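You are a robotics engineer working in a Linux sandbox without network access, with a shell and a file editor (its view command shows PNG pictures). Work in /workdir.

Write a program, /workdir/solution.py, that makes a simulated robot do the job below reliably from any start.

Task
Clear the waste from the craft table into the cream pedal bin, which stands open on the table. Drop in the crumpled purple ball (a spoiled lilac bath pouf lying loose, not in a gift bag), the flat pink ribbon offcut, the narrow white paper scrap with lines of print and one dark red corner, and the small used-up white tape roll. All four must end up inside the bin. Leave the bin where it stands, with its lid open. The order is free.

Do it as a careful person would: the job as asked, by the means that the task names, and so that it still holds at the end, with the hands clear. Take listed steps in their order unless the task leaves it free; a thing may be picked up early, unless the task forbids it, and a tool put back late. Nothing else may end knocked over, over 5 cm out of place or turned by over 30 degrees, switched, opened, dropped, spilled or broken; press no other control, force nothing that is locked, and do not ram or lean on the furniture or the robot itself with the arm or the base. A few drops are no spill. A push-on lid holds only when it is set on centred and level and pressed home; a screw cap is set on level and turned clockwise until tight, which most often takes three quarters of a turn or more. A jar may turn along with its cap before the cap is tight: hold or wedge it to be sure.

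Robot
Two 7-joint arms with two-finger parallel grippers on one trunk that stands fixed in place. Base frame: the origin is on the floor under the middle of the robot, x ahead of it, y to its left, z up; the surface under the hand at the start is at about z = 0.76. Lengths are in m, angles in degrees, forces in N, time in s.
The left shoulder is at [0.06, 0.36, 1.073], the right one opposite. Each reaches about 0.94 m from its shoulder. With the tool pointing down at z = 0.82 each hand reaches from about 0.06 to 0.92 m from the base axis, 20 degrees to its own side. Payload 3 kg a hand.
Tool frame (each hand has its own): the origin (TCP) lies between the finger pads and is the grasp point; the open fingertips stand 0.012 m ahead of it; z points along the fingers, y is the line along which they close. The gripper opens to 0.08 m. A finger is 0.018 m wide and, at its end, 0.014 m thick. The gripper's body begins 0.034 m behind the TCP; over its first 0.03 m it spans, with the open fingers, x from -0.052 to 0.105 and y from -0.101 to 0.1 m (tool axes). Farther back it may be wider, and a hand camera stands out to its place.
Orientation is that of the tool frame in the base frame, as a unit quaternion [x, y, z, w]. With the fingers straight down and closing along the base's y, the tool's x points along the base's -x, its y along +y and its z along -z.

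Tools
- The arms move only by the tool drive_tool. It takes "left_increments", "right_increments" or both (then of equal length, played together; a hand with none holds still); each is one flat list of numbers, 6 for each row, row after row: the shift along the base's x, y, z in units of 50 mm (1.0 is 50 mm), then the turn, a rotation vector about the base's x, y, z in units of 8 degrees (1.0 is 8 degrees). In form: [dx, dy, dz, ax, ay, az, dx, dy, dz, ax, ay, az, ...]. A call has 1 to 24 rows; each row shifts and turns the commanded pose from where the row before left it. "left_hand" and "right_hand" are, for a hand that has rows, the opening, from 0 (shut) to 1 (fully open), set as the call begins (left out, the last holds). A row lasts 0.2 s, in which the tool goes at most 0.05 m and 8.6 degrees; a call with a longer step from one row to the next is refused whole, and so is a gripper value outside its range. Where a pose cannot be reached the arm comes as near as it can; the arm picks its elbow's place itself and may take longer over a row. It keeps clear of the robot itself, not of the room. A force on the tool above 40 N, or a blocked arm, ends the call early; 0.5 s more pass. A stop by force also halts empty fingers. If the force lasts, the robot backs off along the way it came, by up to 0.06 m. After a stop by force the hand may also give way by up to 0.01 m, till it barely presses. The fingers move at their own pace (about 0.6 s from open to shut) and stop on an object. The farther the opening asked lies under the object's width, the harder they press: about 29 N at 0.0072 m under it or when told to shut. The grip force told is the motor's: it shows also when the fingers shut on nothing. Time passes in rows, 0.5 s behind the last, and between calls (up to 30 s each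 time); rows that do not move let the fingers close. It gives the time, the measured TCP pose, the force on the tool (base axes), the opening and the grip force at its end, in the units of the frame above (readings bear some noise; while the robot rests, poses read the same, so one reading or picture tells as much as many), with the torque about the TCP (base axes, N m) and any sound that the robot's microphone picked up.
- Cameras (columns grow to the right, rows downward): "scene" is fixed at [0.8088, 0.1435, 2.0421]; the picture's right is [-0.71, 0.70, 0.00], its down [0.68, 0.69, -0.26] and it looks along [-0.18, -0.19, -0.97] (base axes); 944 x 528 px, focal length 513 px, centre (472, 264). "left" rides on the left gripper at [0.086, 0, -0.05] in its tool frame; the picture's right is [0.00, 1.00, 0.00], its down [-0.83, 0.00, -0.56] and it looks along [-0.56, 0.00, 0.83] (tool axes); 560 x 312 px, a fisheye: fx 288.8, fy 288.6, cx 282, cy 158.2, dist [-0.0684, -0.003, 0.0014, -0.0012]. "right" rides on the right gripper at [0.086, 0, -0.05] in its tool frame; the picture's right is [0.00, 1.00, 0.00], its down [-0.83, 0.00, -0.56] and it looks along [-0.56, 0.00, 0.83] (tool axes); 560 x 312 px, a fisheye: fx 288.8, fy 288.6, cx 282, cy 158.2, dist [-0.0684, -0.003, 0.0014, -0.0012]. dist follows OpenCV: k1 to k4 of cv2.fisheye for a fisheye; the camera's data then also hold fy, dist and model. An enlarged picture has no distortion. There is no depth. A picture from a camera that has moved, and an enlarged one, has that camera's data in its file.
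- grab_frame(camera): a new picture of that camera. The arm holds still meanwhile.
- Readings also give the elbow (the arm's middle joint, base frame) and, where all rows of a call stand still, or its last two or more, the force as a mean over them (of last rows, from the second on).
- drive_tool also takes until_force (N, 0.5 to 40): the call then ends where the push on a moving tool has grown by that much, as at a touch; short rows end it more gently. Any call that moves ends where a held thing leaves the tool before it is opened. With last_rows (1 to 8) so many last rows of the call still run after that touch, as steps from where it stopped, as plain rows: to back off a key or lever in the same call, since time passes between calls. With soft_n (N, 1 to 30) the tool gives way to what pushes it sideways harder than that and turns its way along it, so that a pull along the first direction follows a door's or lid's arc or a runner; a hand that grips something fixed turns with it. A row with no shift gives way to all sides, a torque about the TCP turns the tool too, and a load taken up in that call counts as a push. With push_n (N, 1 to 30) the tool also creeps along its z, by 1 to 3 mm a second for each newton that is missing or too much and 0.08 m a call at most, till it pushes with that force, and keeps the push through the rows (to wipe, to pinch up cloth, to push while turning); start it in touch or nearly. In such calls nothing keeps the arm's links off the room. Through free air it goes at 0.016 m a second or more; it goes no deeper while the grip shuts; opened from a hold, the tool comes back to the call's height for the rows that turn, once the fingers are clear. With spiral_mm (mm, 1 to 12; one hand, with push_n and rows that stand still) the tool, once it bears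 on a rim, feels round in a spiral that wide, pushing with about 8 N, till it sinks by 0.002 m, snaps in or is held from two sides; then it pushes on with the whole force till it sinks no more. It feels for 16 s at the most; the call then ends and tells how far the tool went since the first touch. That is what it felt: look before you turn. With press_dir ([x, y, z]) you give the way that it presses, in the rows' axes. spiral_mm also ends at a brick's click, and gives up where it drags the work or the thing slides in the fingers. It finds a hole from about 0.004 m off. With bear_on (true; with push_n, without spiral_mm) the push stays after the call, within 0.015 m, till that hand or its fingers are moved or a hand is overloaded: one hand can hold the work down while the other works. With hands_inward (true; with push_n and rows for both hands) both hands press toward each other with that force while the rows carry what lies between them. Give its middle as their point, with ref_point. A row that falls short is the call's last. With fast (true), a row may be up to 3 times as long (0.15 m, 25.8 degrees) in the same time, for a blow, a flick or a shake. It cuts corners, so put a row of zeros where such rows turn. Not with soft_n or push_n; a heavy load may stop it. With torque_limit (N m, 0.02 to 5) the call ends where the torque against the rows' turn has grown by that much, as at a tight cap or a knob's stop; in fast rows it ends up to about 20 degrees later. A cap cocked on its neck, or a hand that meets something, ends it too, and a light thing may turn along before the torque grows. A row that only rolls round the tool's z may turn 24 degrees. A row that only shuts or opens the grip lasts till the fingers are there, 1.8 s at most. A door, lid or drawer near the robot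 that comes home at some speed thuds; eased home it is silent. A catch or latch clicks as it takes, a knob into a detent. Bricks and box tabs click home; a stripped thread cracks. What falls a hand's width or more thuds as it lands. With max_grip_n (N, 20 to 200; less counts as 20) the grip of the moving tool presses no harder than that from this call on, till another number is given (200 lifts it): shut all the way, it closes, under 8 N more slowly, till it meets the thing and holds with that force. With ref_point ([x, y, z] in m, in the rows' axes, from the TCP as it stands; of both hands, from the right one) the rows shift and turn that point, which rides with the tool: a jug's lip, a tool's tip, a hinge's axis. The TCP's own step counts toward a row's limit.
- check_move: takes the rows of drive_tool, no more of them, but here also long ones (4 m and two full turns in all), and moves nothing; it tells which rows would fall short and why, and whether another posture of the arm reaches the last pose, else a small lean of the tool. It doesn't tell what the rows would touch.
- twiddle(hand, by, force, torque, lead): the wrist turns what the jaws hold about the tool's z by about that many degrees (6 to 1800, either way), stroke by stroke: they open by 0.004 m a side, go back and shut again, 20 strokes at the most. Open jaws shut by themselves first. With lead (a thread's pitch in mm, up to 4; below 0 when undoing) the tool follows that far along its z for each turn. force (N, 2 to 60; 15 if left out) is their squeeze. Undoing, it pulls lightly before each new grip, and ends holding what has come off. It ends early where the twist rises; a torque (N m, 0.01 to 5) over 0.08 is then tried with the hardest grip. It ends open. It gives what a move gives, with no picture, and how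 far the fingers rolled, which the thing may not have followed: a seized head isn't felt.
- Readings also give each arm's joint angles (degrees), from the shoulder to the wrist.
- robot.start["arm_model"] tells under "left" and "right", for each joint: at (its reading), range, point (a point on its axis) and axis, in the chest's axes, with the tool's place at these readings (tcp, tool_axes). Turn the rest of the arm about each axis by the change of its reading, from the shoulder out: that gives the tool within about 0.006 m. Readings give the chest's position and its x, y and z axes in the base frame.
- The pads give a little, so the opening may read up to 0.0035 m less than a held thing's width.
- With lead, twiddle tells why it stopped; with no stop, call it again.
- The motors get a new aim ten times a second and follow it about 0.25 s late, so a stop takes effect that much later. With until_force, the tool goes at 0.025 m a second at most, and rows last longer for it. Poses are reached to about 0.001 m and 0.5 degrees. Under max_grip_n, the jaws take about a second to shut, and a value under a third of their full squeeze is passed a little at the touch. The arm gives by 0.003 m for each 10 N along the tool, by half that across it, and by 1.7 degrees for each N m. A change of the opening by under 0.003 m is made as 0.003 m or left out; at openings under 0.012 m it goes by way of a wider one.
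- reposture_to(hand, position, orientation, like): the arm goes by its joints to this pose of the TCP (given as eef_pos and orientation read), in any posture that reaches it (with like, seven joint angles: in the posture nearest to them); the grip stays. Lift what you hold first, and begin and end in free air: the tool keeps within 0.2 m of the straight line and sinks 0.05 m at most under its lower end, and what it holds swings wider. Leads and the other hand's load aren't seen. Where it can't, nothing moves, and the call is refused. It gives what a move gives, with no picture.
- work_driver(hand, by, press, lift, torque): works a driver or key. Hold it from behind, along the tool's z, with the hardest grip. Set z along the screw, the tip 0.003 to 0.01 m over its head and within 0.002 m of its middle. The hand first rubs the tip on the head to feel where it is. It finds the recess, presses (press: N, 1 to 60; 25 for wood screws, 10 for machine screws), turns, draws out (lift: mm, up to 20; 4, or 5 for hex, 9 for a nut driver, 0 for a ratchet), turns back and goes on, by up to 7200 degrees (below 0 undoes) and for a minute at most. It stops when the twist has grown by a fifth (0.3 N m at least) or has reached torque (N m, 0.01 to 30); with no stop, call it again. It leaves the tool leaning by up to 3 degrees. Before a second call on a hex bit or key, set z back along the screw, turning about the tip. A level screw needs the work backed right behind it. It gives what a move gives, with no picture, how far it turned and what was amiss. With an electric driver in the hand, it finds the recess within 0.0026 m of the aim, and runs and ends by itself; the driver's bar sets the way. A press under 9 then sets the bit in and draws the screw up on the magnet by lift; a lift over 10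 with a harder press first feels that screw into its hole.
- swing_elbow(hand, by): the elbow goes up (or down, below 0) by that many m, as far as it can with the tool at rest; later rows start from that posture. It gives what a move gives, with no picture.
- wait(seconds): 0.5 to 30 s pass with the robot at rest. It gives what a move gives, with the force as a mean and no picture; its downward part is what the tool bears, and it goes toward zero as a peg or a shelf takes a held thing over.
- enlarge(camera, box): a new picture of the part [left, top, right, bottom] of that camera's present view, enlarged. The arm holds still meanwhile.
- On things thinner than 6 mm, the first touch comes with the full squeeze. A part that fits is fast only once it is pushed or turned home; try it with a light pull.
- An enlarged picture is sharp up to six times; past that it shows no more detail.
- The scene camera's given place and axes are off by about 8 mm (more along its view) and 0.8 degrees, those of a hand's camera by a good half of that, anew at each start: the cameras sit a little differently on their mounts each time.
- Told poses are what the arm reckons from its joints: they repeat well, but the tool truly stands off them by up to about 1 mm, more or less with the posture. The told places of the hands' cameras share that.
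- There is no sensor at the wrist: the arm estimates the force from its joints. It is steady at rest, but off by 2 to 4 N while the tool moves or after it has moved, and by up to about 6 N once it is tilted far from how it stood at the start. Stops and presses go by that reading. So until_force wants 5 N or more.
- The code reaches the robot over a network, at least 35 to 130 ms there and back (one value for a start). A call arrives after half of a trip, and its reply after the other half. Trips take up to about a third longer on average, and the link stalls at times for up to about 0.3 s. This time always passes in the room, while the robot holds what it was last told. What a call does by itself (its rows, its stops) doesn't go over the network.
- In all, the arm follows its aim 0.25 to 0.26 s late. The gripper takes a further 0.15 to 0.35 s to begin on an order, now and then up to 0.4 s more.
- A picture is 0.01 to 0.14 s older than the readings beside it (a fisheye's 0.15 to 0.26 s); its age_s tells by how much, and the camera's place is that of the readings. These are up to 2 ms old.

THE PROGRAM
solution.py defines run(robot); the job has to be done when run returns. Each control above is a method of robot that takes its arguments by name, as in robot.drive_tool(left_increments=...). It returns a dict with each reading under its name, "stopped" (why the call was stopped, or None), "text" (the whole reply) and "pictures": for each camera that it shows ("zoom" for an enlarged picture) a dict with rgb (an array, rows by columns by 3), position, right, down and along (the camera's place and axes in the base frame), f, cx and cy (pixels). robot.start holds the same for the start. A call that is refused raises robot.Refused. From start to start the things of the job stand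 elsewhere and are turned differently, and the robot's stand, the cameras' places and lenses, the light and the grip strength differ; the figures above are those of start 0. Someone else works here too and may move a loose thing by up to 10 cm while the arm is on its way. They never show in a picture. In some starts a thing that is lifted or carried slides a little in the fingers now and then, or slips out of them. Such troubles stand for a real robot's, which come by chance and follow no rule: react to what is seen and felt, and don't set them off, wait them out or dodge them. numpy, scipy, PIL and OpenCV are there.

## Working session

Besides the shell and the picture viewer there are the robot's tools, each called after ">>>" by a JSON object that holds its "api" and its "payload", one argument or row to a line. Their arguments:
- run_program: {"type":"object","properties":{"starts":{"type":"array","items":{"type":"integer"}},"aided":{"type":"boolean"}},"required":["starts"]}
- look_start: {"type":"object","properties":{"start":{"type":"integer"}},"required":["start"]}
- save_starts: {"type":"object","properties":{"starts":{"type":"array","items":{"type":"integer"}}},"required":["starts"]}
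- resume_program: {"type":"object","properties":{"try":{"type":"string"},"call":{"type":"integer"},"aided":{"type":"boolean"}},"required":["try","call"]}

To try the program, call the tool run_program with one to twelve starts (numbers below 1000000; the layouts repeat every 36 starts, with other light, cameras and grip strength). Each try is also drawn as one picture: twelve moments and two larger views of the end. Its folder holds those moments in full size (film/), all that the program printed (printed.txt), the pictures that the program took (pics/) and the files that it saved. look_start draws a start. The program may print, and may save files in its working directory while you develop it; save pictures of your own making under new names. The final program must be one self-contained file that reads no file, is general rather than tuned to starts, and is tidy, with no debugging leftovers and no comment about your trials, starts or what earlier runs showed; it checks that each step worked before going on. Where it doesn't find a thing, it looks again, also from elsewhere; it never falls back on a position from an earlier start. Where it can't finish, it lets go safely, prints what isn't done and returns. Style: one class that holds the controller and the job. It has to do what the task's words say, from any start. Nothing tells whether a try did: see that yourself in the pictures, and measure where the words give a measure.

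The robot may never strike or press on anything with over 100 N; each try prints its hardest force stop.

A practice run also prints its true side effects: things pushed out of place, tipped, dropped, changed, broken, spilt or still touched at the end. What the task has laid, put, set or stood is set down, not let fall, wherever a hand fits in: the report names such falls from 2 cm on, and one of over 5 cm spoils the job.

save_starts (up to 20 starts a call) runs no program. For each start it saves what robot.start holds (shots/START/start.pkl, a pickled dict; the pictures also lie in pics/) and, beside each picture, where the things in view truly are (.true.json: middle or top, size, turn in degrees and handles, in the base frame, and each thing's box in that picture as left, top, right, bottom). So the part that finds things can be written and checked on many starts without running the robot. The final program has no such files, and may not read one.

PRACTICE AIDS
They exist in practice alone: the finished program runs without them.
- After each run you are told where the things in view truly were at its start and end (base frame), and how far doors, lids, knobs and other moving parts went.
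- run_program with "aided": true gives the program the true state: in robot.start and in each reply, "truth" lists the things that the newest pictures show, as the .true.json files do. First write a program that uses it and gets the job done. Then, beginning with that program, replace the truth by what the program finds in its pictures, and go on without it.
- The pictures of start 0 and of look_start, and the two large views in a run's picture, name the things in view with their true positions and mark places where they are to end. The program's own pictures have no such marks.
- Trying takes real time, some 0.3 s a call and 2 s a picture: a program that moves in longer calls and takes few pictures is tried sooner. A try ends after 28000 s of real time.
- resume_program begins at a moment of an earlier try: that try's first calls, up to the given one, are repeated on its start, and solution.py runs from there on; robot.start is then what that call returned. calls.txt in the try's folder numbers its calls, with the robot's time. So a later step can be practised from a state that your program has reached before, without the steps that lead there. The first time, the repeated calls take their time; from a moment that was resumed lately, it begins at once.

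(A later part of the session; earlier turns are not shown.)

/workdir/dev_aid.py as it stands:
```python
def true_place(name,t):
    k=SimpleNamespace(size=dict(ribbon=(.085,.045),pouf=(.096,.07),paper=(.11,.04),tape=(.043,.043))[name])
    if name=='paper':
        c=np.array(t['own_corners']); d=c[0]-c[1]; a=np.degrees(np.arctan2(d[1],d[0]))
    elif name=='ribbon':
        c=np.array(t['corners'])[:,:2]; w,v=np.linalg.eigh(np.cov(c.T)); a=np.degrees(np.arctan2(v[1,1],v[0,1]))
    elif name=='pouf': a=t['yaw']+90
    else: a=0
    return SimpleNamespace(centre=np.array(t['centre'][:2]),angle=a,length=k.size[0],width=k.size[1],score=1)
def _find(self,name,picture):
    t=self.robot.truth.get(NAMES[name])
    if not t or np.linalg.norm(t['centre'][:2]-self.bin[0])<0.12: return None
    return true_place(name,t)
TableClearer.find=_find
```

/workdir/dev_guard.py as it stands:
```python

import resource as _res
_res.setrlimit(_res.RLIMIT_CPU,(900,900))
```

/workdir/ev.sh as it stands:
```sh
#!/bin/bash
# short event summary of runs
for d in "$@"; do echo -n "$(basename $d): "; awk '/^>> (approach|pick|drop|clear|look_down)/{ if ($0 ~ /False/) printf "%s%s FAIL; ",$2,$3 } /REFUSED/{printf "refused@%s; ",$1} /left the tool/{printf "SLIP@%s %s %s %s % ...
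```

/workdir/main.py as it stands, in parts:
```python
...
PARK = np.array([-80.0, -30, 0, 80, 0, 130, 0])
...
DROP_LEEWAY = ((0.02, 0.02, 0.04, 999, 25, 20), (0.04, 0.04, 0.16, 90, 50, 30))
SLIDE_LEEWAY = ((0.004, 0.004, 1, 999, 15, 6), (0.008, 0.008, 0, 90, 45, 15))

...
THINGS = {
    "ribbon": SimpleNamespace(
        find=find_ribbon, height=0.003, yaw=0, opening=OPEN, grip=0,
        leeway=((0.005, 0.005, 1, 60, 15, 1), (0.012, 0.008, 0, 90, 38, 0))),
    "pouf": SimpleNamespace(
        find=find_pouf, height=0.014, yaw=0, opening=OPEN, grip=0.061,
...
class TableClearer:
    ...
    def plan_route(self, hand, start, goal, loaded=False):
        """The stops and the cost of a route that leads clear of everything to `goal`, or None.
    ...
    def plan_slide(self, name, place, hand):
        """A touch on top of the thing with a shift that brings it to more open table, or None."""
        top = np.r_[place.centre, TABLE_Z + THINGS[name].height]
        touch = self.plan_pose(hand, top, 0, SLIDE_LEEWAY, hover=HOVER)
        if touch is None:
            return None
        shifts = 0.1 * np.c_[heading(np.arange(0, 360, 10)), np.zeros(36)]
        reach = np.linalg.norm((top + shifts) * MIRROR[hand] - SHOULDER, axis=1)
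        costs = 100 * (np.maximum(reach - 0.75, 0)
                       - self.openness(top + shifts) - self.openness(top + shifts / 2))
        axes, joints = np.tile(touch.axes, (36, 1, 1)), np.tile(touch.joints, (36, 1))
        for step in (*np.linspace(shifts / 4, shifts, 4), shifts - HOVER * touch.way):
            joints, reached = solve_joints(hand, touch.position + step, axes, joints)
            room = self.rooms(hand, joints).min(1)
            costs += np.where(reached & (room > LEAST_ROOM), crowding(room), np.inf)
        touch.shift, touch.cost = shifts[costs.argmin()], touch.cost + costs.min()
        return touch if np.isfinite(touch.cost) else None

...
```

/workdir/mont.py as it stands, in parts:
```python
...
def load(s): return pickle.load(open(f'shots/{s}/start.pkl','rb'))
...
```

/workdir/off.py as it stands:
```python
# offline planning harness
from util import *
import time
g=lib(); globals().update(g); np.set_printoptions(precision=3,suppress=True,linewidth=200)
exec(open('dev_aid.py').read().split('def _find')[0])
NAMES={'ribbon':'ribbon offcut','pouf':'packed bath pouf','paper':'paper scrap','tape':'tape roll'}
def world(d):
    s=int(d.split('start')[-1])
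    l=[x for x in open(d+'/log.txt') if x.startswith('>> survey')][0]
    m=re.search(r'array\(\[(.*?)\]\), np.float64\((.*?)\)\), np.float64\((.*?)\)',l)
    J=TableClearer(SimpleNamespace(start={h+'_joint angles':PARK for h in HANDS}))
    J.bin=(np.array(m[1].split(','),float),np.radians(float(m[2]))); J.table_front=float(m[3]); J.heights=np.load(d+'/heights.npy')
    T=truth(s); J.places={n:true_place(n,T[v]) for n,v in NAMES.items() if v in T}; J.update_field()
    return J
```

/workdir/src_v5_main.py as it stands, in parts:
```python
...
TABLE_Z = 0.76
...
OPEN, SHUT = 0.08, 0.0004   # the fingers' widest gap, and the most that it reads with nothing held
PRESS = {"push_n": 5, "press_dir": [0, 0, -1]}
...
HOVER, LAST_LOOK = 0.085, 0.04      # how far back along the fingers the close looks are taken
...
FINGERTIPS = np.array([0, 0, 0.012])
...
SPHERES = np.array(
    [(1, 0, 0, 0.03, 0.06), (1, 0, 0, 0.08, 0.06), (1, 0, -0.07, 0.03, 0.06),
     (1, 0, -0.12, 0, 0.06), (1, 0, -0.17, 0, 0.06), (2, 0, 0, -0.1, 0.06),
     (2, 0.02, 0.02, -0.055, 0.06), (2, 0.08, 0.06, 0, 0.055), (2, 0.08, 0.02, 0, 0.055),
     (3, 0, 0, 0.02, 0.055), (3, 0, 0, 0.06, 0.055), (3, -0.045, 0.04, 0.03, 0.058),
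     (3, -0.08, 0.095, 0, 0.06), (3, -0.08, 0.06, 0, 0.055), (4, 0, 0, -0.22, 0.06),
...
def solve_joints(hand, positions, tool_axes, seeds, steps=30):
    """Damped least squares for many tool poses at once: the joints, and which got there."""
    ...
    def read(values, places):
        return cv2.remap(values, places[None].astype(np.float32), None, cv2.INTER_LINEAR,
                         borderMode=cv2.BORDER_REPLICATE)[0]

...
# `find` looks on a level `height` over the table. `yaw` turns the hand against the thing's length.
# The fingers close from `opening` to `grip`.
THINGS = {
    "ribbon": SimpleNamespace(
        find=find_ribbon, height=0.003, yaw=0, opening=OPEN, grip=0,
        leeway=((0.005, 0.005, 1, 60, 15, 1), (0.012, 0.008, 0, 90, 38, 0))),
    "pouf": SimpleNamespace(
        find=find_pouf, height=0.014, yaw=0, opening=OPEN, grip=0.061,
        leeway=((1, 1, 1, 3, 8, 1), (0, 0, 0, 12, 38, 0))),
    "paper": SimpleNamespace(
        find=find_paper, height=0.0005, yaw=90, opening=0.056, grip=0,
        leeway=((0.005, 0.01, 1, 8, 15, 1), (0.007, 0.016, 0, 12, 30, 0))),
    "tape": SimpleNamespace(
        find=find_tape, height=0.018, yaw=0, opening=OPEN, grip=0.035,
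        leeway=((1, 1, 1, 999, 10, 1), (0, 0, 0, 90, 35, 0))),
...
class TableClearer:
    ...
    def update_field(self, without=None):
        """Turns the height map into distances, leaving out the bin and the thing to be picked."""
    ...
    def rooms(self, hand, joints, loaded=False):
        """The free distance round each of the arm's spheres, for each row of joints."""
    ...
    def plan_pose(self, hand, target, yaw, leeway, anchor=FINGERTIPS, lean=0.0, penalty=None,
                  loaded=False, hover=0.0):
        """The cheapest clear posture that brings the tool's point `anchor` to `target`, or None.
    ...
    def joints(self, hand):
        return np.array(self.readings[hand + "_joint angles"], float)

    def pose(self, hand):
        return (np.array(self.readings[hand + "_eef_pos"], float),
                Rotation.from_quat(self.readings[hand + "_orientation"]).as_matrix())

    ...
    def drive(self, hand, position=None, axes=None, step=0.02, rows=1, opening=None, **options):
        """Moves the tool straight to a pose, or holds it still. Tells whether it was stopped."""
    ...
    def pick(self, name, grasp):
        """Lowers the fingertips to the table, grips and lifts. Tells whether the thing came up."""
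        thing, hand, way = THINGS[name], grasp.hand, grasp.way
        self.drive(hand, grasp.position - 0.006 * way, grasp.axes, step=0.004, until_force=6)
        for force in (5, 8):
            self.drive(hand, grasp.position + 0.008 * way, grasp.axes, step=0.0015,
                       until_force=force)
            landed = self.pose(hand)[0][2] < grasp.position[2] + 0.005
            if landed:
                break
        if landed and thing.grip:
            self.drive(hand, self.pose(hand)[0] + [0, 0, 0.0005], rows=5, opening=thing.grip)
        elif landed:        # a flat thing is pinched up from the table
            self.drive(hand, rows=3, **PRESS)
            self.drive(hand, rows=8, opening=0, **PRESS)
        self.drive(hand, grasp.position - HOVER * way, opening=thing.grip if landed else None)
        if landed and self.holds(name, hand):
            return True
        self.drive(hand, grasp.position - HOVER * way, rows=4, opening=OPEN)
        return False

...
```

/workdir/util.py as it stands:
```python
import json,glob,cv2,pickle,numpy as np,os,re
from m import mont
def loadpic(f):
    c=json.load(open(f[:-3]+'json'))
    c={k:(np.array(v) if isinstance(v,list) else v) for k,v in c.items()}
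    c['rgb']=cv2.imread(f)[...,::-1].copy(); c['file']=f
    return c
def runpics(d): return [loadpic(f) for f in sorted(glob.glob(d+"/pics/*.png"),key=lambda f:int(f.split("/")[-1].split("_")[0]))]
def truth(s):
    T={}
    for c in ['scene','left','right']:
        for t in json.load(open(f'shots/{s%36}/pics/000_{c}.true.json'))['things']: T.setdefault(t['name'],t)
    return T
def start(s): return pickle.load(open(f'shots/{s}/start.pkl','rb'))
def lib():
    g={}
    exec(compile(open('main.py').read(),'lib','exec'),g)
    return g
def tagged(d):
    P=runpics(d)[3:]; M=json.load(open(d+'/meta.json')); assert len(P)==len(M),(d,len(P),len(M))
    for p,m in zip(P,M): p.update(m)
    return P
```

>>> {"api": "run_program", "payload": {
  "starts": [74,76,79,68,51,44,0,1,3,10,14,19]
}}

```text
start 74: the program ran to its end; ended at 110 s after 80 calls; force stops 0; side effects: none; picture: runs/023_start74/film.png
truly, at the start (base frame, m): packed bath pouf middle [0.452, -0.321, 0.772], turned 0.0 degrees; pedal bin middle [0.433, 0.052, 0.933], turned 111.0 degrees; paper scrap middle [0.633, -0.352, 0.761], its own corners [[0.679, -0.316, 0.76], [0.574, -0.35, 0.76], [0.586, -0.388, 0.76], [0.691, -0.354, 0.76]], 100% lying open; ribbon offcut middle [0.64, -0.217, 0.762]; tape roll middle [0.679, 0.4, 0.769], turned 161.0 degrees; pedal bin lid middle [0.295, -0.001, 1.234], turned to 94.0 degrees (shut 0.0, open 94.0)
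truly, at the end (base frame, m): packed bath pouf middle [0.452, -0.321, 0.772], turned 0.0 degrees; pedal bin middle [0.433, 0.052, 0.933], turned 111.0 degrees; paper scrap middle [0.633, -0.352, 0.761], its own corners [[0.679, -0.316, 0.76], [0.574, -0.35, 0.76], [0.586, -0.388, 0.76], [0.691, -0.354, 0.76]], 100% lying open; ribbon offcut middle [0.518, 0.022, 0.788]; tape roll middle [0.679, 0.4, 0.769], turned 161.0 degrees
truly, parts that move: pedal bin lid turns from 0 (shut) to 94 (open) degrees: 94 at the start, 94 to 94 on the way, 94 at the end; turntable plate turns from 0 (shut) to 360 (open) degrees: 0 at the start, 0 to 0 on the way, 0 at the end; pedal turns from 0 (shut) to 6 (open) degrees: -0 at the start, -0 to -0 on the way, -0 at the end
All four things were dropped into the bin, and none is seen on the table.

start 76: the program ran to its end; ended at 113 s after 86 calls; force stops 0; side effects: none; picture: runs/023_start76/film.png
truly, at the start (base frame, m): packed bath pouf middle [0.602, -0.471, 0.772], turned 0.0 degrees; pedal bin middle [0.568, -0.151, 0.933], turned -16.0 degrees; paper scrap middle [0.783, -0.502, 0.761], its own corners [[0.829, -0.466, 0.76], [0.724, -0.5, 0.76], [0.736, -0.538, 0.76], [0.841, -0.504, 0.76]], 100% lying open; ribbon offcut middle [0.79, -0.367, 0.762]; tape roll middle [0.708, 0.089, 0.769], turned -59.0 degrees; pedal bin lid middle [0.608, -0.009, 1.234], turned to 94.0 degrees (shut 0.0, open 94.0)
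truly, at the end (base frame, m): packed bath pouf middle [0.602, -0.471, 0.772], turned 0.0 degrees; pedal bin middle [0.568, -0.151, 0.933], turned -16.0 degrees; paper scrap middle [0.783, -0.502, 0.761], its own corners [[0.829, -0.466, 0.76], [0.724, -0.5, 0.76], [0.736, -0.538, 0.76], [0.841, -0.504, 0.76]], 100% lying open; ribbon offcut middle [0.612, -0.173, 0.789]; tape roll middle [0.708, 0.089, 0.769], turned -59.0 degrees
truly, parts that move: pedal bin lid turns from 0 (shut) to 94 (open) degrees: 94 at the start, 94 to 94 on the way, 94 at the end; turntable plate turns from 0 (shut) to 360 (open) degrees: 0 at the start, 0 to 0 on the way, 0 at the end; pedal turns from 0 (shut) to 6 (open) degrees: -0 at the start, -0 to -0 on the way, -0 at the end
All four things were dropped into the bin, and none is seen on the table.

start 79: the program ran to its end; ended at 125 s after 87 calls; force stops 0; side effects: none; picture: runs/023_start79/film.png
truly, at the start (base frame, m): packed bath pouf middle [0.502, -0.271, 0.772], turned 0.0 degrees; pedal bin middle [0.407, 0.126, 0.932], turned -174.0 degrees; paper scrap middle [0.683, -0.302, 0.761], its own corners [[0.729, -0.266, 0.76], [0.624, -0.3, 0.76], [0.636, -0.338, 0.76], [0.741, -0.304, 0.76]], 100% lying open; ribbon offcut middle [0.69, -0.167, 0.762]; tape roll middle [0.701, 0.369, 0.769], turned 163.0 degrees; pedal bin lid middle [0.422, -0.021, 1.234], turned to 94.0 degrees (shut 0.0, open 94.0); empty gift bag back handle middle [0.465, -0.498, 1.007], turned -88.0 degrees; empty gift bag front handle middle [0.465, -0.531, 1.001], turned -90.0 degrees; paint pen cap middle [0.694, -0.42, 0.921], turned -90.0 degrees
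truly, at the end (base frame, m): packed bath pouf middle [0.502, -0.271, 0.772], turned 0.0 degrees; pedal bin middle [0.407, 0.126, 0.932], turned -174.0 degrees; paper scrap middle [0.683, -0.302, 0.761], its own corners [[0.729, -0.266, 0.76], [0.624, -0.3, 0.76], [0.636, -0.338, 0.76], [0.741, -0.304, 0.76]], 100% lying open; ribbon offcut middle [0.424, 0.094, 0.79]; tape roll middle [0.701, 0.369, 0.769], turned 163.0 degrees
truly, parts that move: pedal bin lid turns from 0 (shut) to 94 (open) degrees: 94 at the start, 94 to 94 on the way, 94 at the end; spray button slides from 0 (shut) to 4 (open) mm: -0 at the start, -0 to -0 on the way, -0 at the end; turntable plate turns from 0 (shut) to 360 (open) degrees: 0 at the start, 0 to 0 on the way, 0 at the end; pedal turns from 0 (shut) to 6 (open) degrees: -0 at the start, -0 to -0 on the way, -0 at the end
All four things were dropped into the bin, and none is seen on the table.

start 68: the program ran to its end; ended at 108 s after 84 calls; force stops 0; side effects: none; picture: runs/023_start68/film.png
truly, at the start (base frame, m): packed bath pouf middle [0.452, -0.421, 0.772], turned 0.0 degrees; pedal bin middle [0.405, 0.019, 0.932], turned 161.0 degrees; paper scrap middle [0.633, -0.452, 0.761], its own corners [[0.679, -0.416, 0.76], [0.574, -0.45, 0.76], [0.586, -0.488, 0.76], [0.691, -0.454, 0.76]], 100% lying open; ribbon offcut middle [0.64, -0.317, 0.762]; tape roll middle [0.554, 0.222, 0.769], turned -63.0 degrees; pedal bin lid middle [0.357, -0.121, 1.234], turned to 94.0 degrees (shut 0.0, open 94.0); empty gift bag back handle middle [0.415, -0.648, 1.007], turned -88.0 degrees; empty gift bag front handle middle [0.415, -0.681, 1.001], turned -90.0 degrees
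truly, at the end (base frame, m): packed bath pouf middle [0.452, -0.421, 0.772], turned 0.0 degrees; pedal bin middle [0.405, 0.019, 0.932], turned 161.0 degrees; paper scrap middle [0.633, -0.452, 0.761], its own corners [[0.679, -0.416, 0.76], [0.574, -0.45, 0.76], [0.586, -0.488, 0.76], [0.691, -0.454, 0.76]], 100% lying open; ribbon offcut middle [0.327, -0.002, 0.789]; tape roll middle [0.554, 0.222, 0.769], turned -63.0 degrees
truly, parts that move: pedal bin lid turns from 0 (shut) to 94 (open) degrees: 94 at the start, 94 to 94 on the way, 94 at the end; turntable plate turns from 0 (shut) to 360 (open) degrees: 0 at the start, 0 to 0 on the way, 0 at the end; pedal turns from 0 (shut) to 6 (open) degrees: -0 at the start, -0 to -0 on the way, -0 at the end
All four things were dropped into the bin, and none is seen on the table.

start 51: the program ran to its end; ended at 118 s after 88 calls; force stops 0; side effects: none; picture: runs/023_start51/film.png
truly, at the start (base frame, m): packed bath pouf middle [0.452, -0.221, 0.772], turned 0.0 degrees; pedal bin middle [0.392, 0.094, 0.932], turned -161.0 degrees; paper scrap middle [0.633, -0.252, 0.761], its own corners [[0.679, -0.216, 0.76], [0.574, -0.25, 0.76], [0.586, -0.288, 0.76], [0.691, -0.254, 0.76]], 100% lying open; ribbon offcut middle [0.64, -0.117, 0.762]; tape roll middle [0.599, 0.321, 0.769], turned -176.0 degrees; pedal bin lid middle [0.441, -0.046, 1.234], turned to 94.0 degrees (shut 0.0, open 94.0); empty gift bag back handle middle [0.415, -0.448, 1.007], turned -88.0 degrees; empty gift bag front handle middle [0.415, -0.481, 1.001], turned -90.0 degrees
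truly, at the end (base frame, m): packed bath pouf middle [0.452, -0.221, 0.772], turned 0.0 degrees; pedal bin middle [0.392, 0.094, 0.932], turned -161.0 degrees; paper scrap middle [0.633, -0.252, 0.761], its own corners [[0.679, -0.216, 0.76], [0.574, -0.25, 0.76], [0.586, -0.288, 0.76], [0.691, -0.254, 0.76]], 100% lying open; ribbon offcut middle [0.469, 0.046, 0.791]; tape roll middle [0.599, 0.321, 0.769], turned -176.0 degrees
truly, parts that move: pedal bin lid turns from 0 (shut) to 94 (open) degrees: 94 at the start, 94 to 94 on the way, 94 at the end; spray button slides from 0 (shut) to 4 (open) mm: -0 at the start, -0 to -0 on the way, -0 at the end; turntable plate turns from 0 (shut) to 360 (open) degrees: 0 at the start, 0 to 0 on the way, 0 at the end; pedal turns from 0 (shut) to 6 (open) degrees: -0 at the start, -0 to -0 on the way, -0 at the end
All four things were dropped into the bin, and none is seen on the table.

start 44: the program ran to its end; ended at 108 s after 86 calls; force stops 0; side effects: none; picture: runs/023_start44/film.png
truly, at the start (base frame, m): packed bath pouf middle [0.502, -0.271, 0.772], turned 0.0 degrees; pedal bin middle [0.416, 0.085, 0.932], turned 135.0 degrees; paper scrap middle [0.683, -0.302, 0.761], its own corners [[0.729, -0.266, 0.76], [0.624, -0.3, 0.76], [0.636, -0.338, 0.76], [0.741, -0.304, 0.76]], 100% lying open; ribbon offcut middle [0.69, -0.167, 0.762]; tape roll middle [0.575, 0.359, 0.769], turned 22.0 degrees; pedal bin lid middle [0.312, -0.02, 1.234], turned to 94.0 degrees (shut 0.0, open 94.0)
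truly, at the end (base frame, m): packed bath pouf middle [0.502, -0.271, 0.772], turned 0.0 degrees; pedal bin middle [0.416, 0.085, 0.932], turned 135.0 degrees; paper scrap middle [0.683, -0.302, 0.761], its own corners [[0.729, -0.266, 0.76], [0.624, -0.3, 0.76], [0.636, -0.338, 0.76], [0.741, -0.304, 0.76]], 100% lying open; ribbon offcut middle [0.429, 0.164, 0.789]; tape roll middle [0.575, 0.359, 0.769], turned 22.0 degrees
truly, parts that move: pedal bin lid turns from 0 (shut) to 94 (open) degrees: 94 at the start, 94 to 94 on the way, 94 at the end; spray button slides from 0 (shut) to 4 (open) mm: -0 at the start, -0 to -0 on the way, -0 at the end; turntable plate turns from 0 (shut) to 360 (open) degrees: 0 at the start, 0 to 0 on the way, 0 at the end; pedal turns from 0 (shut) to 6 (open) degrees: -0 at the start, -0 to -0 on the way, -0 at the end
All four things were dropped into the bin, and none is seen on the table.

start 0: the program ran to its end; ended at 119 s after 88 calls; force stops 0; side effects: none; picture: runs/023_start0/film.png
truly, at the start (base frame, m): packed bath pouf middle [0.652, -0.321, 0.772], turned 0.0 degrees; pedal bin middle [0.575, -0.019, 0.932], turned 97.0 degrees; paper scrap middle [0.833, -0.352, 0.761], its own corners [[0.879, -0.316, 0.76], [0.774, -0.35, 0.76], [0.786, -0.388, 0.76], [0.891, -0.354, 0.76]], 100% lying open; ribbon offcut middle [0.84, -0.217, 0.762]; tape roll middle [0.814, 0.316, 0.769], turned -55.0 degrees; pedal bin lid middle [0.428, -0.037, 1.234], turned to 94.0 degrees (shut 0.0, open 94.0)
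truly, at the end (base frame, m): packed bath pouf middle [0.652, -0.321, 0.772], turned 0.0 degrees; pedal bin middle [0.575, -0.019, 0.932], turned 97.0 degrees; paper scrap middle [0.833, -0.352, 0.761], its own corners [[0.879, -0.316, 0.76], [0.774, -0.35, 0.76], [0.786, -0.388, 0.76], [0.891, -0.354, 0.76]], 100% lying open; ribbon offcut middle [0.605, -0.072, 0.788]; tape roll middle [0.814, 0.316, 0.769], turned -55.0 degrees
truly, parts that move: pedal bin lid turns from 0 (shut) to 94 (open) degrees: 94 at the start, 94 to 94 on the way, 94 at the end; pedal turns from 0 (shut) to 6 (open) degrees: -0 at the start, -0 to -0 on the way, -0 at the end; turntable plate turns from 0 (shut) to 360 (open) degrees: 0 at the start, 0 to 0 on the way, 0 at the end
All four things were dropped into the bin, and none is seen on the table.

start 1: the program ran to its end; ended at 149 s after 100 calls; force stops 0; side effects: none; picture: runs/023_start1/film.png
truly, at the start (base frame, m): packed bath pouf middle [0.452, -0.021, 0.772], turned 0.0 degrees; pedal bin middle [0.378, 0.339, 0.932], turned -141.0 degrees; paper scrap middle [0.633, -0.052, 0.761], its own corners [[0.679, -0.016, 0.76], [0.574, -0.05, 0.76], [0.586, -0.088, 0.76], [0.691, -0.054, 0.76]], 100% lying open; ribbon offcut middle [0.64, 0.083, 0.762]; tape roll middle [0.549, 0.68, 0.769], turned -46.0 degrees; pedal bin lid middle [0.471, 0.223, 1.234], turned to 94.0 degrees (shut 0.0, open 94.0); empty gift bag back handle middle [0.415, -0.248, 1.007], turned -88.0 degrees; empty gift bag front handle middle [0.415, -0.281, 1.001], turned -90.0 degrees
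truly, at the end (base frame, m): packed bath pouf middle [0.452, -0.021, 0.772], turned 0.0 degrees; pedal bin middle [0.378, 0.339, 0.932], turned -141.0 degrees; paper scrap middle [0.633, -0.052, 0.761], its own corners [[0.679, -0.016, 0.76], [0.574, -0.05, 0.76], [0.586, -0.088, 0.76], [0.691, -0.054, 0.76]], 100% lying open; ribbon offcut middle [0.4, 0.254, 0.79]; tape roll middle [0.549, 0.68, 0.769], turned -46.0 degrees
truly, parts that move: pedal bin lid turns from 0 (shut) to 94 (open) degrees: 94 at the start, 94 to 94 on the way, 94 at the end; turntable plate turns from 0 (shut) to 360 (open) degrees: 0 at the start, 0 to 0 on the way, 0 at the end; pedal turns from 0 (shut) to 6 (open) degrees: -0 at the start, -0 to -0 on the way, -0 at the end
All four things were dropped into the bin, and none is seen on the table.

start 3: the program ran to its end; ended at 114 s after 87 calls; force stops 0; side effects: none; picture: runs/023_start3/film.png
truly, at the start (base frame, m): packed bath pouf middle [0.552, -0.321, 0.772], turned 0.0 degrees; pedal bin middle [0.544, 0.004, 0.933], turned 4.0 degrees; paper scrap middle [0.733, -0.352, 0.761], its own corners [[0.779, -0.316, 0.76], [0.674, -0.35, 0.76], [0.686, -0.388, 0.76], [0.791, -0.354, 0.76]], 100% lying open; ribbon offcut middle [0.74, -0.217, 0.762]; tape roll middle [0.691, 0.224, 0.769], turned -145.0 degrees; pedal bin lid middle [0.534, 0.152, 1.234], turned to 94.0 degrees (shut 0.0, open 94.0); empty gift bag back handle middle [0.515, -0.548, 1.007], turned -88.0 degrees; empty gift bag front handle middle [0.515, -0.581, 1.001], turned -90.0 degrees
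truly, at the end (base frame, m): packed bath pouf middle [0.552, -0.321, 0.772], turned 0.0 degrees; pedal bin middle [0.544, 0.004, 0.933], turned 4.0 degrees; paper scrap middle [0.733, -0.352, 0.761], its own corners [[0.779, -0.316, 0.76], [0.674, -0.35, 0.76], [0.686, -0.388, 0.76], [0.791, -0.354, 0.76]], 100% lying open; ribbon offcut middle [0.531, -0.04, 0.789]; tape roll middle [0.691, 0.224, 0.769], turned -145.0 degrees
truly, parts that move: pedal bin lid turns from 0 (shut) to 94 (open) degrees: 94 at the start, 94 to 94 on the way, 94 at the end; spray button slides from 0 (shut) to 4 (open) mm: -0 at the start, -0 to -0 on the way, -0 at the end; pedal turns from 0 (shut) to 6 (open) degrees: -0 at the start, -0 to -0 on the way, -0 at the end; turntable plate turns from 0 (shut) to 360 (open) degrees: 0 at the start, 0 to 0 on the way, 0 at the end
All four things were dropped into the bin, and none is seen on the table.

start 10: the program ran to its end; ended at 136 s after 97 calls; force stops 0; side effects: none; picture: runs/023_start10/film.png
truly, at the start (base frame, m): packed bath pouf middle [0.452, -0.021, 0.772], turned 0.0 degrees; pedal bin middle [0.379, 0.238, 0.932], turned 158.0 degrees; paper scrap middle [0.633, -0.052, 0.761], its own corners [[0.679, -0.016, 0.76], [0.574, -0.05, 0.76], [0.586, -0.088, 0.76], [0.691, -0.054, 0.76]], 100% lying open; ribbon offcut middle [0.64, 0.083, 0.762]; tape roll middle [0.538, 0.568, 0.769], turned -97.0 degrees; pedal bin lid middle [0.323, 0.101, 1.234], turned to 94.0 degrees (shut 0.0, open 94.0); empty gift bag back handle middle [0.415, -0.248, 1.007], turned -88.0 degrees; empty gift bag front handle middle [0.415, -0.281, 1.001], turned -90.0 degrees
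truly, at the end (base frame, m): packed bath pouf middle [0.452, -0.021, 0.772], turned 0.0 degrees; pedal bin middle [0.379, 0.238, 0.932], turned 158.0 degrees; paper scrap middle [0.633, -0.052, 0.761], its own corners [[0.679, -0.016, 0.76], [0.574, -0.05, 0.76], [0.586, -0.088, 0.76], [0.691, -0.054, 0.76]], 100% lying open; ribbon offcut middle [0.463, 0.252, 0.789]; tape roll middle [0.538, 0.568, 0.769], turned -97.0 degrees
truly, parts that move: pedal bin lid turns from 0 (shut) to 94 (open) degrees: 94 at the start, 94 to 94 on the way, 94 at the end; spray button slides from 0 (shut) to 4 (open) mm: -0 at the start, -0 to -0 on the way, -0 at the end; turntable plate turns from 0 (shut) to 360 (open) degrees: 0 at the start, 0 to 0 on the way, 0 at the end
All four things were dropped into the bin, and none is seen on the table.

start 14: the program ran to its end; ended at 114 s after 90 calls; force stops 0; side effects: none; picture: runs/023_start14/film.png
truly, at the start (base frame, m): packed bath pouf middle [0.652, -0.321, 0.772], turned 0.0 degrees; pedal bin middle [0.574, 0.019, 0.932], turned 129.0 degrees; paper scrap middle [0.833, -0.352, 0.761], its own corners [[0.879, -0.316, 0.76], [0.774, -0.35, 0.76], [0.786, -0.388, 0.76], [0.891, -0.354, 0.76]], 100% lying open; ribbon offcut middle [0.84, -0.217, 0.762]; tape roll middle [0.811, 0.246, 0.769], turned -50.0 degrees; pedal bin lid middle [0.459, -0.074, 1.234], turned to 94.0 degrees (shut 0.0, open 94.0)
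truly, at the end (base frame, m): packed bath pouf middle [0.652, -0.321, 0.772], turned 0.0 degrees; pedal bin middle [0.574, 0.019, 0.932], turned 129.0 degrees; paper scrap middle [0.833, -0.352, 0.761], its own corners [[0.879, -0.316, 0.76], [0.774, -0.35, 0.76], [0.786, -0.388, 0.76], [0.891, -0.354, 0.76]], 100% lying open; ribbon offcut middle [0.582, 0.089, 0.789]; tape roll middle [0.811, 0.246, 0.769], turned -50.0 degrees
truly, parts that move: pedal bin lid turns from 0 (shut) to 94 (open) degrees: 94 at the start, 94 to 94 on the way, 94 at the end; turntable plate turns from 0 (shut) to 360 (open) degrees: 0 at the start, 0 to 0 on the way, 0 at the end; pedal turns from 0 (shut) to 6 (open) degrees: -0 at the start, -0 to -0 on the way, -0 at the end
All four things were dropped into the bin, and none is seen on the table.

start 19: the program ran to its end; ended at 110 s after 86 calls; force stops 0; side effects: none; picture: runs/023_start19/film.png
truly, at the start (base frame, m): packed bath pouf middle [0.602, -0.271, 0.772], turned 0.0 degrees; pedal bin middle [0.503, 0.028, 0.932], turned 11.0 degrees; paper scrap middle [0.783, -0.302, 0.761], its own corners [[0.829, -0.266, 0.76], [0.724, -0.3, 0.76], [0.736, -0.338, 0.76], [0.841, -0.304, 0.76]], 100% lying open; ribbon offcut middle [0.79, -0.167, 0.762]; tape roll middle [0.794, 0.341, 0.769], turned 34.0 degrees; pedal bin lid middle [0.474, 0.173, 1.234], turned to 94.0 degrees (shut 0.0, open 94.0); empty gift bag back handle middle [0.565, -0.498, 1.007], turned -88.0 degrees; empty gift bag front handle middle [0.565, -0.531, 1.001], turned -90.0 degrees
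truly, at the end (base frame, m): packed bath pouf middle [0.602, -0.271, 0.772], turned 0.0 degrees; pedal bin middle [0.503, 0.028, 0.932], turned 11.0 degrees; paper scrap middle [0.783, -0.302, 0.761], its own corners [[0.829, -0.266, 0.76], [0.724, -0.3, 0.76], [0.736, -0.338, 0.76], [0.841, -0.304, 0.76]], 100% lying open; ribbon offcut middle [0.474, -0.001, 0.789]; tape roll middle [0.794, 0.341, 0.769], turned 34.0 degrees
truly, parts that move: pedal bin lid turns from 0 (shut) to 94 (open) degrees: 94 at the start, 94 to 94 on the way, 94 at the end; spray button slides from 0 (shut) to 4 (open) mm: -0 at the start, -0 to -0 on the way, -0 at the end; turntable plate turns from 0 (shut) to 360 (open) degrees: 0 at the start, 0 to 0 on the way, 0 at the end; pedal turns from 0 (shut) to 6 (open) degrees: -0 at the start, -0 to -0 on the way, -0 at the end
All four things were dropped into the bin, and none is seen on the table.
```

```bash
cd /workdir; bash ev.sh runs/023_*; for d in runs/023_*; do grep -B1 "^>> pick" $d/log.txt | grep -o "gap [0-9.]*" | tr '\n' ' '; done; echo; for d in runs/022_*; do grep -B1 "^>> pick ('ribbon" $d/log.txt | grep -o "gap [0-9.]*" | tr '\n' ' '; done
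```

```text
023_start0: cpu 11
023_start1: noroute; cpu 18
023_start10: cpu 14
023_start14: cpu 11
023_start19: cpu 11
023_start3: cpu 11
023_start44: cpu 11
023_start51: noroute; cpu 16
023_start68: cpu 11
023_start74: noroute; cpu 17
023_start76: cpu 10
023_start79: noroute; cpu 16
gap 0.0017 gap 0.0011 gap 0.0019 gap 0.0017 gap 0.0036 gap 0.0018 gap 0.0017 gap 0.0022 gap 0.002 gap 0.0019 gap 0.0019 gap 0.0029 
gap 0.0043 gap 0.0021 gap 0.0799 gap 0.0016 gap 0.0019 gap 0.0019 gap 0.0016 gap 0.0018 gap 0.002 gap 0.002 gap 0.002 gap 0.002 gap 0.0017 
```

```bash
cd /workdir; python - <<'E'
s=open('main.py').read()
s=s.replace("""# The fingers close from `opening` to `grip`.
""","""# The fingers close from `opening` to `grip`; if the thing lies `flush`, they press on it meanwhile.
""")
s=s.replace("find=find_ribbon, height=0.003, yaw=0, opening=OPEN, grip=0,","find=find_ribbon, height=0.003, yaw=0, opening=OPEN, grip=0, flush=False,")
s=s.replace("opening=OPEN, grip=0.061,","opening=OPEN, grip=0.061, flush=False,")
s=s.replace("opening=0.056, grip=0,","opening=0.056, grip=0, flush=True,")
s=s.replace("opening=OPEN, grip=0.035,","opening=OPEN, grip=0.035, flush=False,")
old=s[s.index("        if landed and thing.grip:\n"):s.index("        self.drive(hand, grasp.position - HOVER * way, opening=thing.grip if landed")]
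new='''        if landed and thing.flush:
            self.drive(hand, rows=3, **PRESS)
            self.drive(hand, rows=8, opening=thing.grip, **PRESS)
        elif landed:
            self.drive(hand, self.pose(hand)[0] + [0, 0, 0.0005], rows=5, opening=thing.grip)
'''
s=s.replace(old,new)
open('main.py','w').write(s)
E
diff src_v5_main.py main.py; cat > t40.py <<'E'
from off import *
import dev_guard
d='runs/022_start77'; c=np.array([.708,-.516]); a=74
J=world(d); pl=SimpleNamespace(centre=c,angle=a,length=.1,width=.07); J.update_field(pl)
top=np.r_[c,TABLE_Z+.014]
for lw in [((0.015,0.008,1,999,15,6),(0.03,0.008,0,90,45,15)),((0.015,0.008,1,999,15,6),(0.035,0.015,0,90,45,20)),((0.015,0.008,1,999,15,6),(0.04,0.02,0,90,60,25))]:
  for least in (0.003,-1):
    g['LEAST_ROOM']=least
    for k in range(3):
        t=J.plan_pose('right',top,a,lw,hover=HOVER)
        if t:
            q=solve_joints('right',t.position[None],t.axes[None],t.joints[None])[0]; r=J.rooms('right',q)[0]
            print(lw[1],least,round(t.cost,1),(t.position+t.axes@FINGERTIPS-top).round(3),t.axes[:,2].round(2),t.axes[:,0].round(2),r.min().round(3),SPHERES[r.argmin()])
        else: print(lw[1],least,None)
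E
python t40.py
```

```text
667c667
< # The fingers close from `opening` to `grip`.
---
> # The fingers close from `opening` to `grip`; if the thing lies `flush`, they press on it meanwhile.
670c670
<         find=find_ribbon, height=0.003, yaw=0, opening=OPEN, grip=0,
---
>         find=find_ribbon, height=0.003, yaw=0, opening=OPEN, grip=0, flush=False,
673c673
<         find=find_pouf, height=0.014, yaw=0, opening=OPEN, grip=0.061,
---
>         find=find_pouf, height=0.014, yaw=0, opening=OPEN, grip=0.061, flush=False,
676c676
<         find=find_paper, height=0.0005, yaw=90, opening=0.056, grip=0,
---
>         find=find_paper, height=0.0005, yaw=90, opening=0.056, grip=0, flush=True,
679c679
<         find=find_tape, height=0.018, yaw=0, opening=OPEN, grip=0.035,
---
>         find=find_tape, height=0.018, yaw=0, opening=OPEN, grip=0.035, flush=False,
1152,1154c1152
<         if landed and thing.grip:
<             self.drive(hand, self.pose(hand)[0] + [0, 0, 0.0005], rows=5, opening=thing.grip)
<         elif landed:        # a flat thing is pinched up from the table
---
>         if landed and thing.flush:
1156c1154,1156
<             self.drive(hand, rows=8, opening=0, **PRESS)
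---
>             self.drive(hand, rows=8, opening=thing.grip, **PRESS)
>         elif landed:
>             self.drive(hand, self.pose(hand)[0] + [0, 0, 0.0005], rows=5, opening=thing.grip)
(0.03, 0.008, 0, 90, 45, 15) 0.003 22.8 [0.006 0.023 0.   ] [ 0.19 -0.2  -0.96] [-0.94  0.25 -0.23] 0.005 [ 7.     0.09   0.    -0.064  0.025]
(0.03, 0.008, 0, 90, 45, 15) 0.003 21.7 [0.003 0.026 0.   ] [ 0.16 -0.19 -0.97] [-0.95  0.25 -0.2 ] 0.007 [ 7.     0.     0.072 -0.088  0.031]
(0.03, 0.008, 0, 90, 45, 15) 0.003 22.0 [0.001 0.026 0.   ] [ 0.18 -0.22 -0.96] [-0.93  0.27 -0.24] 0.009 [ 7.     0.    -0.072 -0.088  0.031]
(0.03, 0.008, 0, 90, 45, 15) -1 22.0 [0.005 0.028 0.   ] [ 0.19 -0.15 -0.97] [-0.94  0.27 -0.23] 0.007 [ 7.     0.     0.078 -0.058  0.025]
(0.03, 0.008, 0, 90, 45, 15) -1 22.4 [0.006 0.028 0.   ] [ 0.18 -0.17 -0.97] [-0.95  0.21 -0.22] 0.006 [ 7.     0.09   0.    -0.064  0.025]
(0.03, 0.008, 0, 90, 45, 15) -1 21.9 [0.001 0.024 0.   ] [ 0.15 -0.2  -0.97] [-0.94  0.27 -0.2 ] 0.006 [ 7.     0.     0.072 -0.088  0.031]
(0.035, 0.015, 0, 90, 45, 20) 0.003 21.8 [0.004 0.03  0.   ] [ 0.19 -0.15 -0.97] [-0.95  0.23 -0.22] 0.008 [ 7.     0.09   0.    -0.064  0.025]
(0.035, 0.015, 0, 90, 45, 20) 0.003 21.5 [0.001 0.027 0.   ] [ 0.13 -0.14 -0.98] [-0.95  0.26 -0.17] 0.005 [ 7.     0.     0.072 -0.088  0.031]
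(0.035, 0.015, 0, 90, 45, 20) 0.003 21.9 [0.002 0.027 0.   ] [ 0.15 -0.16 -0.98] [-0.94  0.27 -0.19] 0.006 [ 7.     0.     0.072 -0.088  0.031]
(0.035, 0.015, 0, 90, 45, 20) -1 21.4 [0.006 0.029 0.   ] [ 0.22 -0.19 -0.96] [-0.93  0.26 -0.27] 0.009 [ 7.    -0.042  0.008 -0.054  0.013]
(0.035, 0.015, 0, 90, 45, 20) -1 21.5 [-0.002  0.026  0.   ] [ 0.15 -0.22 -0.96] [-0.95  0.25 -0.2 ] 0.011 [ 7.     0.09   0.    -0.064  0.025]
(0.035, 0.015, 0, 90, 45, 20) -1 21.9 [0.001 0.03  0.   ] [ 0.14 -0.11 -0.98] [-0.95  0.27 -0.16] 0.005 [ 7.     0.     0.072 -0.088  0.031]
(0.04, 0.02, 0, 90, 60, 25) 0.003 22.2 [0.003 0.025 0.   ] [ 0.19 -0.18 -0.97] [-0.93  0.27 -0.23] 0.007 [ 7.     0.     0.078 -0.058  0.025]
(0.04, 0.02, 0, 90, 60, 25) 0.003 23.7 [0.002 0.021 0.   ] [ 0.13 -0.2  -0.97] [-0.95  0.26 -0.18] 0.004 [ 7.     0.     0.072 -0.088  0.031]
(0.04, 0.02, 0, 90, 60, 25) 0.003 21.4 [0.    0.025 0.   ] [ 0.16 -0.19 -0.97] [-0.94  0.27 -0.21] 0.009 [ 7.     0.     0.072 -0.088  0.031]
(0.04, 0.02, 0, 90, 60, 25) -1 21.9 [-0.002  0.024  0.   ] [ 0.13 -0.19 -0.97] [-0.95  0.27 -0.18] 0.008 [ 7.     0.     0.072 -0.088  0.031]
(0.04, 0.02, 0, 90, 60, 25) -1 22.9 [0.005 0.022 0.   ] [ 0.19 -0.24 -0.95] [-0.94  0.24 -0.24] 0.007 [ 7.     0.09   0.    -0.064  0.025]
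(0.04, 0.02, 0, 90, 60, 25) -1 22.1 [-0.001  0.024  0.   ] [ 0.13 -0.22 -0.97] [-0.95  0.25 -0.18] 0.008 [ 7.     0.09   0.    -0.064  0.025]
```

```bash
cd /workdir; python - <<'E'
s=open('main.py').read()
s=s.replace("SLIDE_LEEWAY = ((0.004, 0.004, 1, 999, 15, 6), (0.008, 0.008, 0, 90, 45, 15))","SLIDE_LEEWAY = ((0.08, 0.004, 1, 999, 15, 6), (0.3, 0.008, 0, 90, 45, 15))  # forward in its lengths")
s=s.replace("""        touch = self.plan_pose(hand, top, 0, SLIDE_LEEWAY, hover=HOVER)
""","""        leeway = SLIDE_LEEWAY * np.r_[place.length, np.ones(5)]
        touch = self.plan_pose(hand, top, place.angle, leeway, hover=HOVER)
""")
s=s.replace("SLIDE_LEEWAY = ((0.08, 0.004, 1, 999, 15, 6), (0.3, 0.008, 0, 90, 45, 15))  # forward in its lengths","# For a slide, forward is in parts of the thing's length.\nSLIDE_LEEWAY = ((0.08, 0.004, 1, 999, 15, 6), (0.3, 0.008, 0, 90, 45, 15))")
open('main.py','w').write(s)
open('solution.py','w').write(s+open('dev_log.py').read()+'''

for _n in ('ribbon','paper','tape'): del THINGS[_n]
''')
E
cat > t41.py <<'E'
from off import *
import dev_guard
d='runs/022_start77'; c=np.array([.708,-.516]); a=74
J=world(d); pl=SimpleNamespace(centre=c,angle=a,length=.1,width=.07); J.update_field(pl)
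for k in range(6):
    t=J.plan_slide('pouf',pl,'right'); print(t and (round(t.cost,1),t.position,t.shift), t and bool(J.plan_route('right',PARK,t.joints)))
E
python t41.py; tail -3 runs/022_start77/calls.txt
```

```text
None None
None None
(np.float64(47.4), array([ 0.707, -0.497,  0.786]), array([-0.017,  0.098,  0.   ])) False
(np.float64(46.4), array([ 0.707, -0.497,  0.785]), array([-0.017,  0.098,  0.   ])) False
None None
None None
277 425.8 s reposture_to
278 427.1 s reposture_to
279 428.6 s reposture_to
```

```bash
cd /workdir; cat slips.py | head -30; python slips.py 2>&1 | tail -40; cat t34.py
```

```text
import glob,re,sys
for d in sorted(glob.glob('runs/0*')):
    try: Ls=open(d+'/log.txt').read().split('\n')
    except: continue
    if any('INJECT' in l for l in Ls): continue
    for i,l in enumerate(Ls):
        if 'left the tool' in l:
            nxt=[x for x in Ls[i:] if re.match(r">> (pick|drop) \('",x)]
            name=re.search(r"'(\w+)'",nxt[0])[1] if nxt else '?'
            f=[x for x in Ls[i:] if x.startswith(">> find ('%s', 1, [("%name)]
            print(d[5:],name,' '.join(l.split()[1:2]),re.search(r'\[.*?\]',l)[0],'thud' in l,'->',f and re.search(r'array\((\[.*?\])\), (-?\d+), ([\d.]+)',f[0]).groups())
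009_start14 ? repos [ 0.65  -0.376  1.333] True -> []
010_start14 ? repos [ 0.634 -0.383  1.36 ] True -> []
011_start14 ? repos [ 0.61  -0.381  1.392] True -> []
013_start24 tape drive [0.824 0.395 0.858] False -> []
013_start3 pouf repos [ 0.634 -0.255  1.058] True -> []
013_start31 tape drive [0.634 0.643 0.86 ] False -> []
016_start1 pouf drive [ 0.452 -0.022  0.839] False -> []
016_start1 tape drive [0.549 0.679 0.86 ] False -> []
016_start1 pouf repos [ 0.438 -0.09   0.994] True -> []
016_start25 pouf repos [ 0.664 -0.24   1.136] True -> []
017_start43 pouf drive [ 0.507 -0.266  0.847] False -> ('[ 0.501, -0.279]', '99', '1.0')
017_start43 pouf drive [ 0.503 -0.275  0.859] False -> ('[ 0.504, -0.284]', '72', '1.0')
017_start43 pouf drive [ 0.508 -0.282  0.845] False -> ('[ 0.499, -0.281]', '-145', '1.0')
019_start49 tape drive [0.671 0.479 0.858] False -> ('[0.65 , 0.493]', '0', '1.0')
019_start50 pouf repos [ 0.666 -0.367  0.954] True -> ('[ 0.542, -0.426]', '143', '1.0')
019_start51 tape repos [0.591 0.215 1.154] True -> []
019_start54 tape drive [ 0.465 -0.033  0.847] False -> ('[ 0.449, -0.047]', '0', '1.0')
020_start14 tape drive [0.738 0.312 0.848] False -> ('[0.731, 0.309]', '0', '1.0')
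020_start3 pouf repos [ 0.649 -0.281  0.963] True -> ('[ 0.65 , -0.263]', '-161', '1.0')
020_start3 pouf drive [ 0.657 -0.258  0.858] False -> ('[ 0.654, -0.277]', '-141', '1.0')
021_start61 tape drive [0.7   0.244 0.859] False -> ('[0.696, 0.245]', '0', '1.0')
021_start64 pouf repos [ 0.652 -0.218  0.862] False -> ('[ 0.627, -0.182]', '102', '1.0')
021_start64 tape drive [0.568 0.401 0.857] False -> ('[0.585, 0.389]', '0', '1.0')
021_start69 ribbon drive [0.692 0.03  0.774] False -> []
021_start71 pouf repos [ 0.617 -0.245  0.998] True -> ('[ 0.56 , -0.145]', '113', '0.71')
021_start71 pouf drive [ 0.569 -0.159  0.81 ] False -> ('[ 0.554, -0.146]', '117', '0.64')
021_start71 pouf drive [ 0.574 -0.18   0.854] False -> ('[ 0.554, -0.151]', '93', '1.0')
022_start73 pouf drive [ 0.454 -0.019  0.849] False -> ('[ 0.419, -0.019]', '-160', '1.0')
022_start77 pouf repos [ 0.632 -0.228  0.872] False -> ('[ 0.591, -0.287]', '46', '1.0')
022_start77 pouf repos [ 0.687 -0.226  0.978] True -> ('[ 0.708, -0.515]', '75', '1.0')
022_start79 tape drive [0.699 0.37  0.839] False -> ('[0.696, 0.367]', '0', '1.0')
# coverage of grasp / slide at random spots near where things lie and near the bin
from off import *
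import sys,resource; resource.setrlimit(resource.RLIMIT_CPU,(560,560))
part=int(sys.argv[1]); out=[]
D=sorted(glob.glob('runs/019_*')+glob.glob('runs/021_*'))[part::2]
for d in D:
    rng=np.random.default_rng(int(d.split('start')[-1])); J=world(d); H=J.heights.copy()
    for name,r in (('pouf',.036),('tape',.022)):
        if name not in J.places: continue
        c0=J.places[name].centre; u=(c0-J.bin[0])/np.linalg.norm(c0-J.bin[0])
        for kind in ('moved','moved','fell','fell','fell'):
            for _ in range(50):
                c=c0+rng.uniform(.05,.1)*heading(rng.uniform(0,360)) if kind=='moved' else J.bin[0]+.24*u+rng.normal(0,.09,2)
                ring=np.c_[c+r*heading(np.arange(0,360,30)),np.full(12,TABLE_Z+.02)]
                if np.linalg.norm(c-J.bin[0])>.125+r and bin_distance(ring,*J.bin).min()>0 and c[0]>J.table_front+.03 and field_values(H,ring).max()<.11: break
            pl=SimpleNamespace(centre=c,angle=rng.uniform(0,180) if kind=='fell' else 90,length=.1 if name=='pouf' else .043,width=2*r)
            J.heights=H.copy(); J.update_field(pl); hs=HANDS if c[1]<.1 else HANDS[::-1]
            res='grasp' if any(J.plan_pose(h,np.r_[c,TABLE_Z+.002],pl.angle,THINGS[name].leeway,hover=HOVER) for h in hs) else 'slide' if any(J.plan_slide(name,pl,h) for h in hs) else 'none'
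            out.append((d,name,kind,pl,res))
pickle.dump(out,open('v/cov%d.pkl'%part,'wb'))
```

```bash
cd /workdir; cat dev_force.py; (python t34.py 0 & python t34.py 1; wait) ; python - <<'E'
from off import *
import collections
R=sum([pickle.load(open('v/cov%d.pkl'%k,'rb')) for k in (0,1)],[])
print(collections.Counter((r[1],r[2],r[4]) for r in R))
E
cat main.py dev_log.py dev_force.py > solution.py
```

```text
# ======================= development only: no grasp at the first go, to test the slide
_done=set(); _pp0,_sl0=TableClearer.plan_pick,TableClearer.slide
TableClearer.plan_pick=lambda self,name,place,hand: _pp0(self,name,place,hand) if name in _done else None
def _sl(self,name,place):
    _done.add(name); _sl0(self,name,place); L('>> SLID',name,place.centre,'aim',self.last_seen[name])
TableClearer.slide=_sl
Counter({('tape', 'fell', 'grasp'): 69, ('pouf', 'fell', 'grasp'): 56, ('tape', 'moved', 'grasp'): 48, ('pouf', 'moved', 'grasp'): 47, ('pouf', 'fell', 'slide'): 15, ('tape', 'fell', 'slide'): 2, ('pouf', 'fell', 'none'): 1, ('tape', 'fell', 'none'): 1, ('pouf', 'moved', 'slide'): 1})
```

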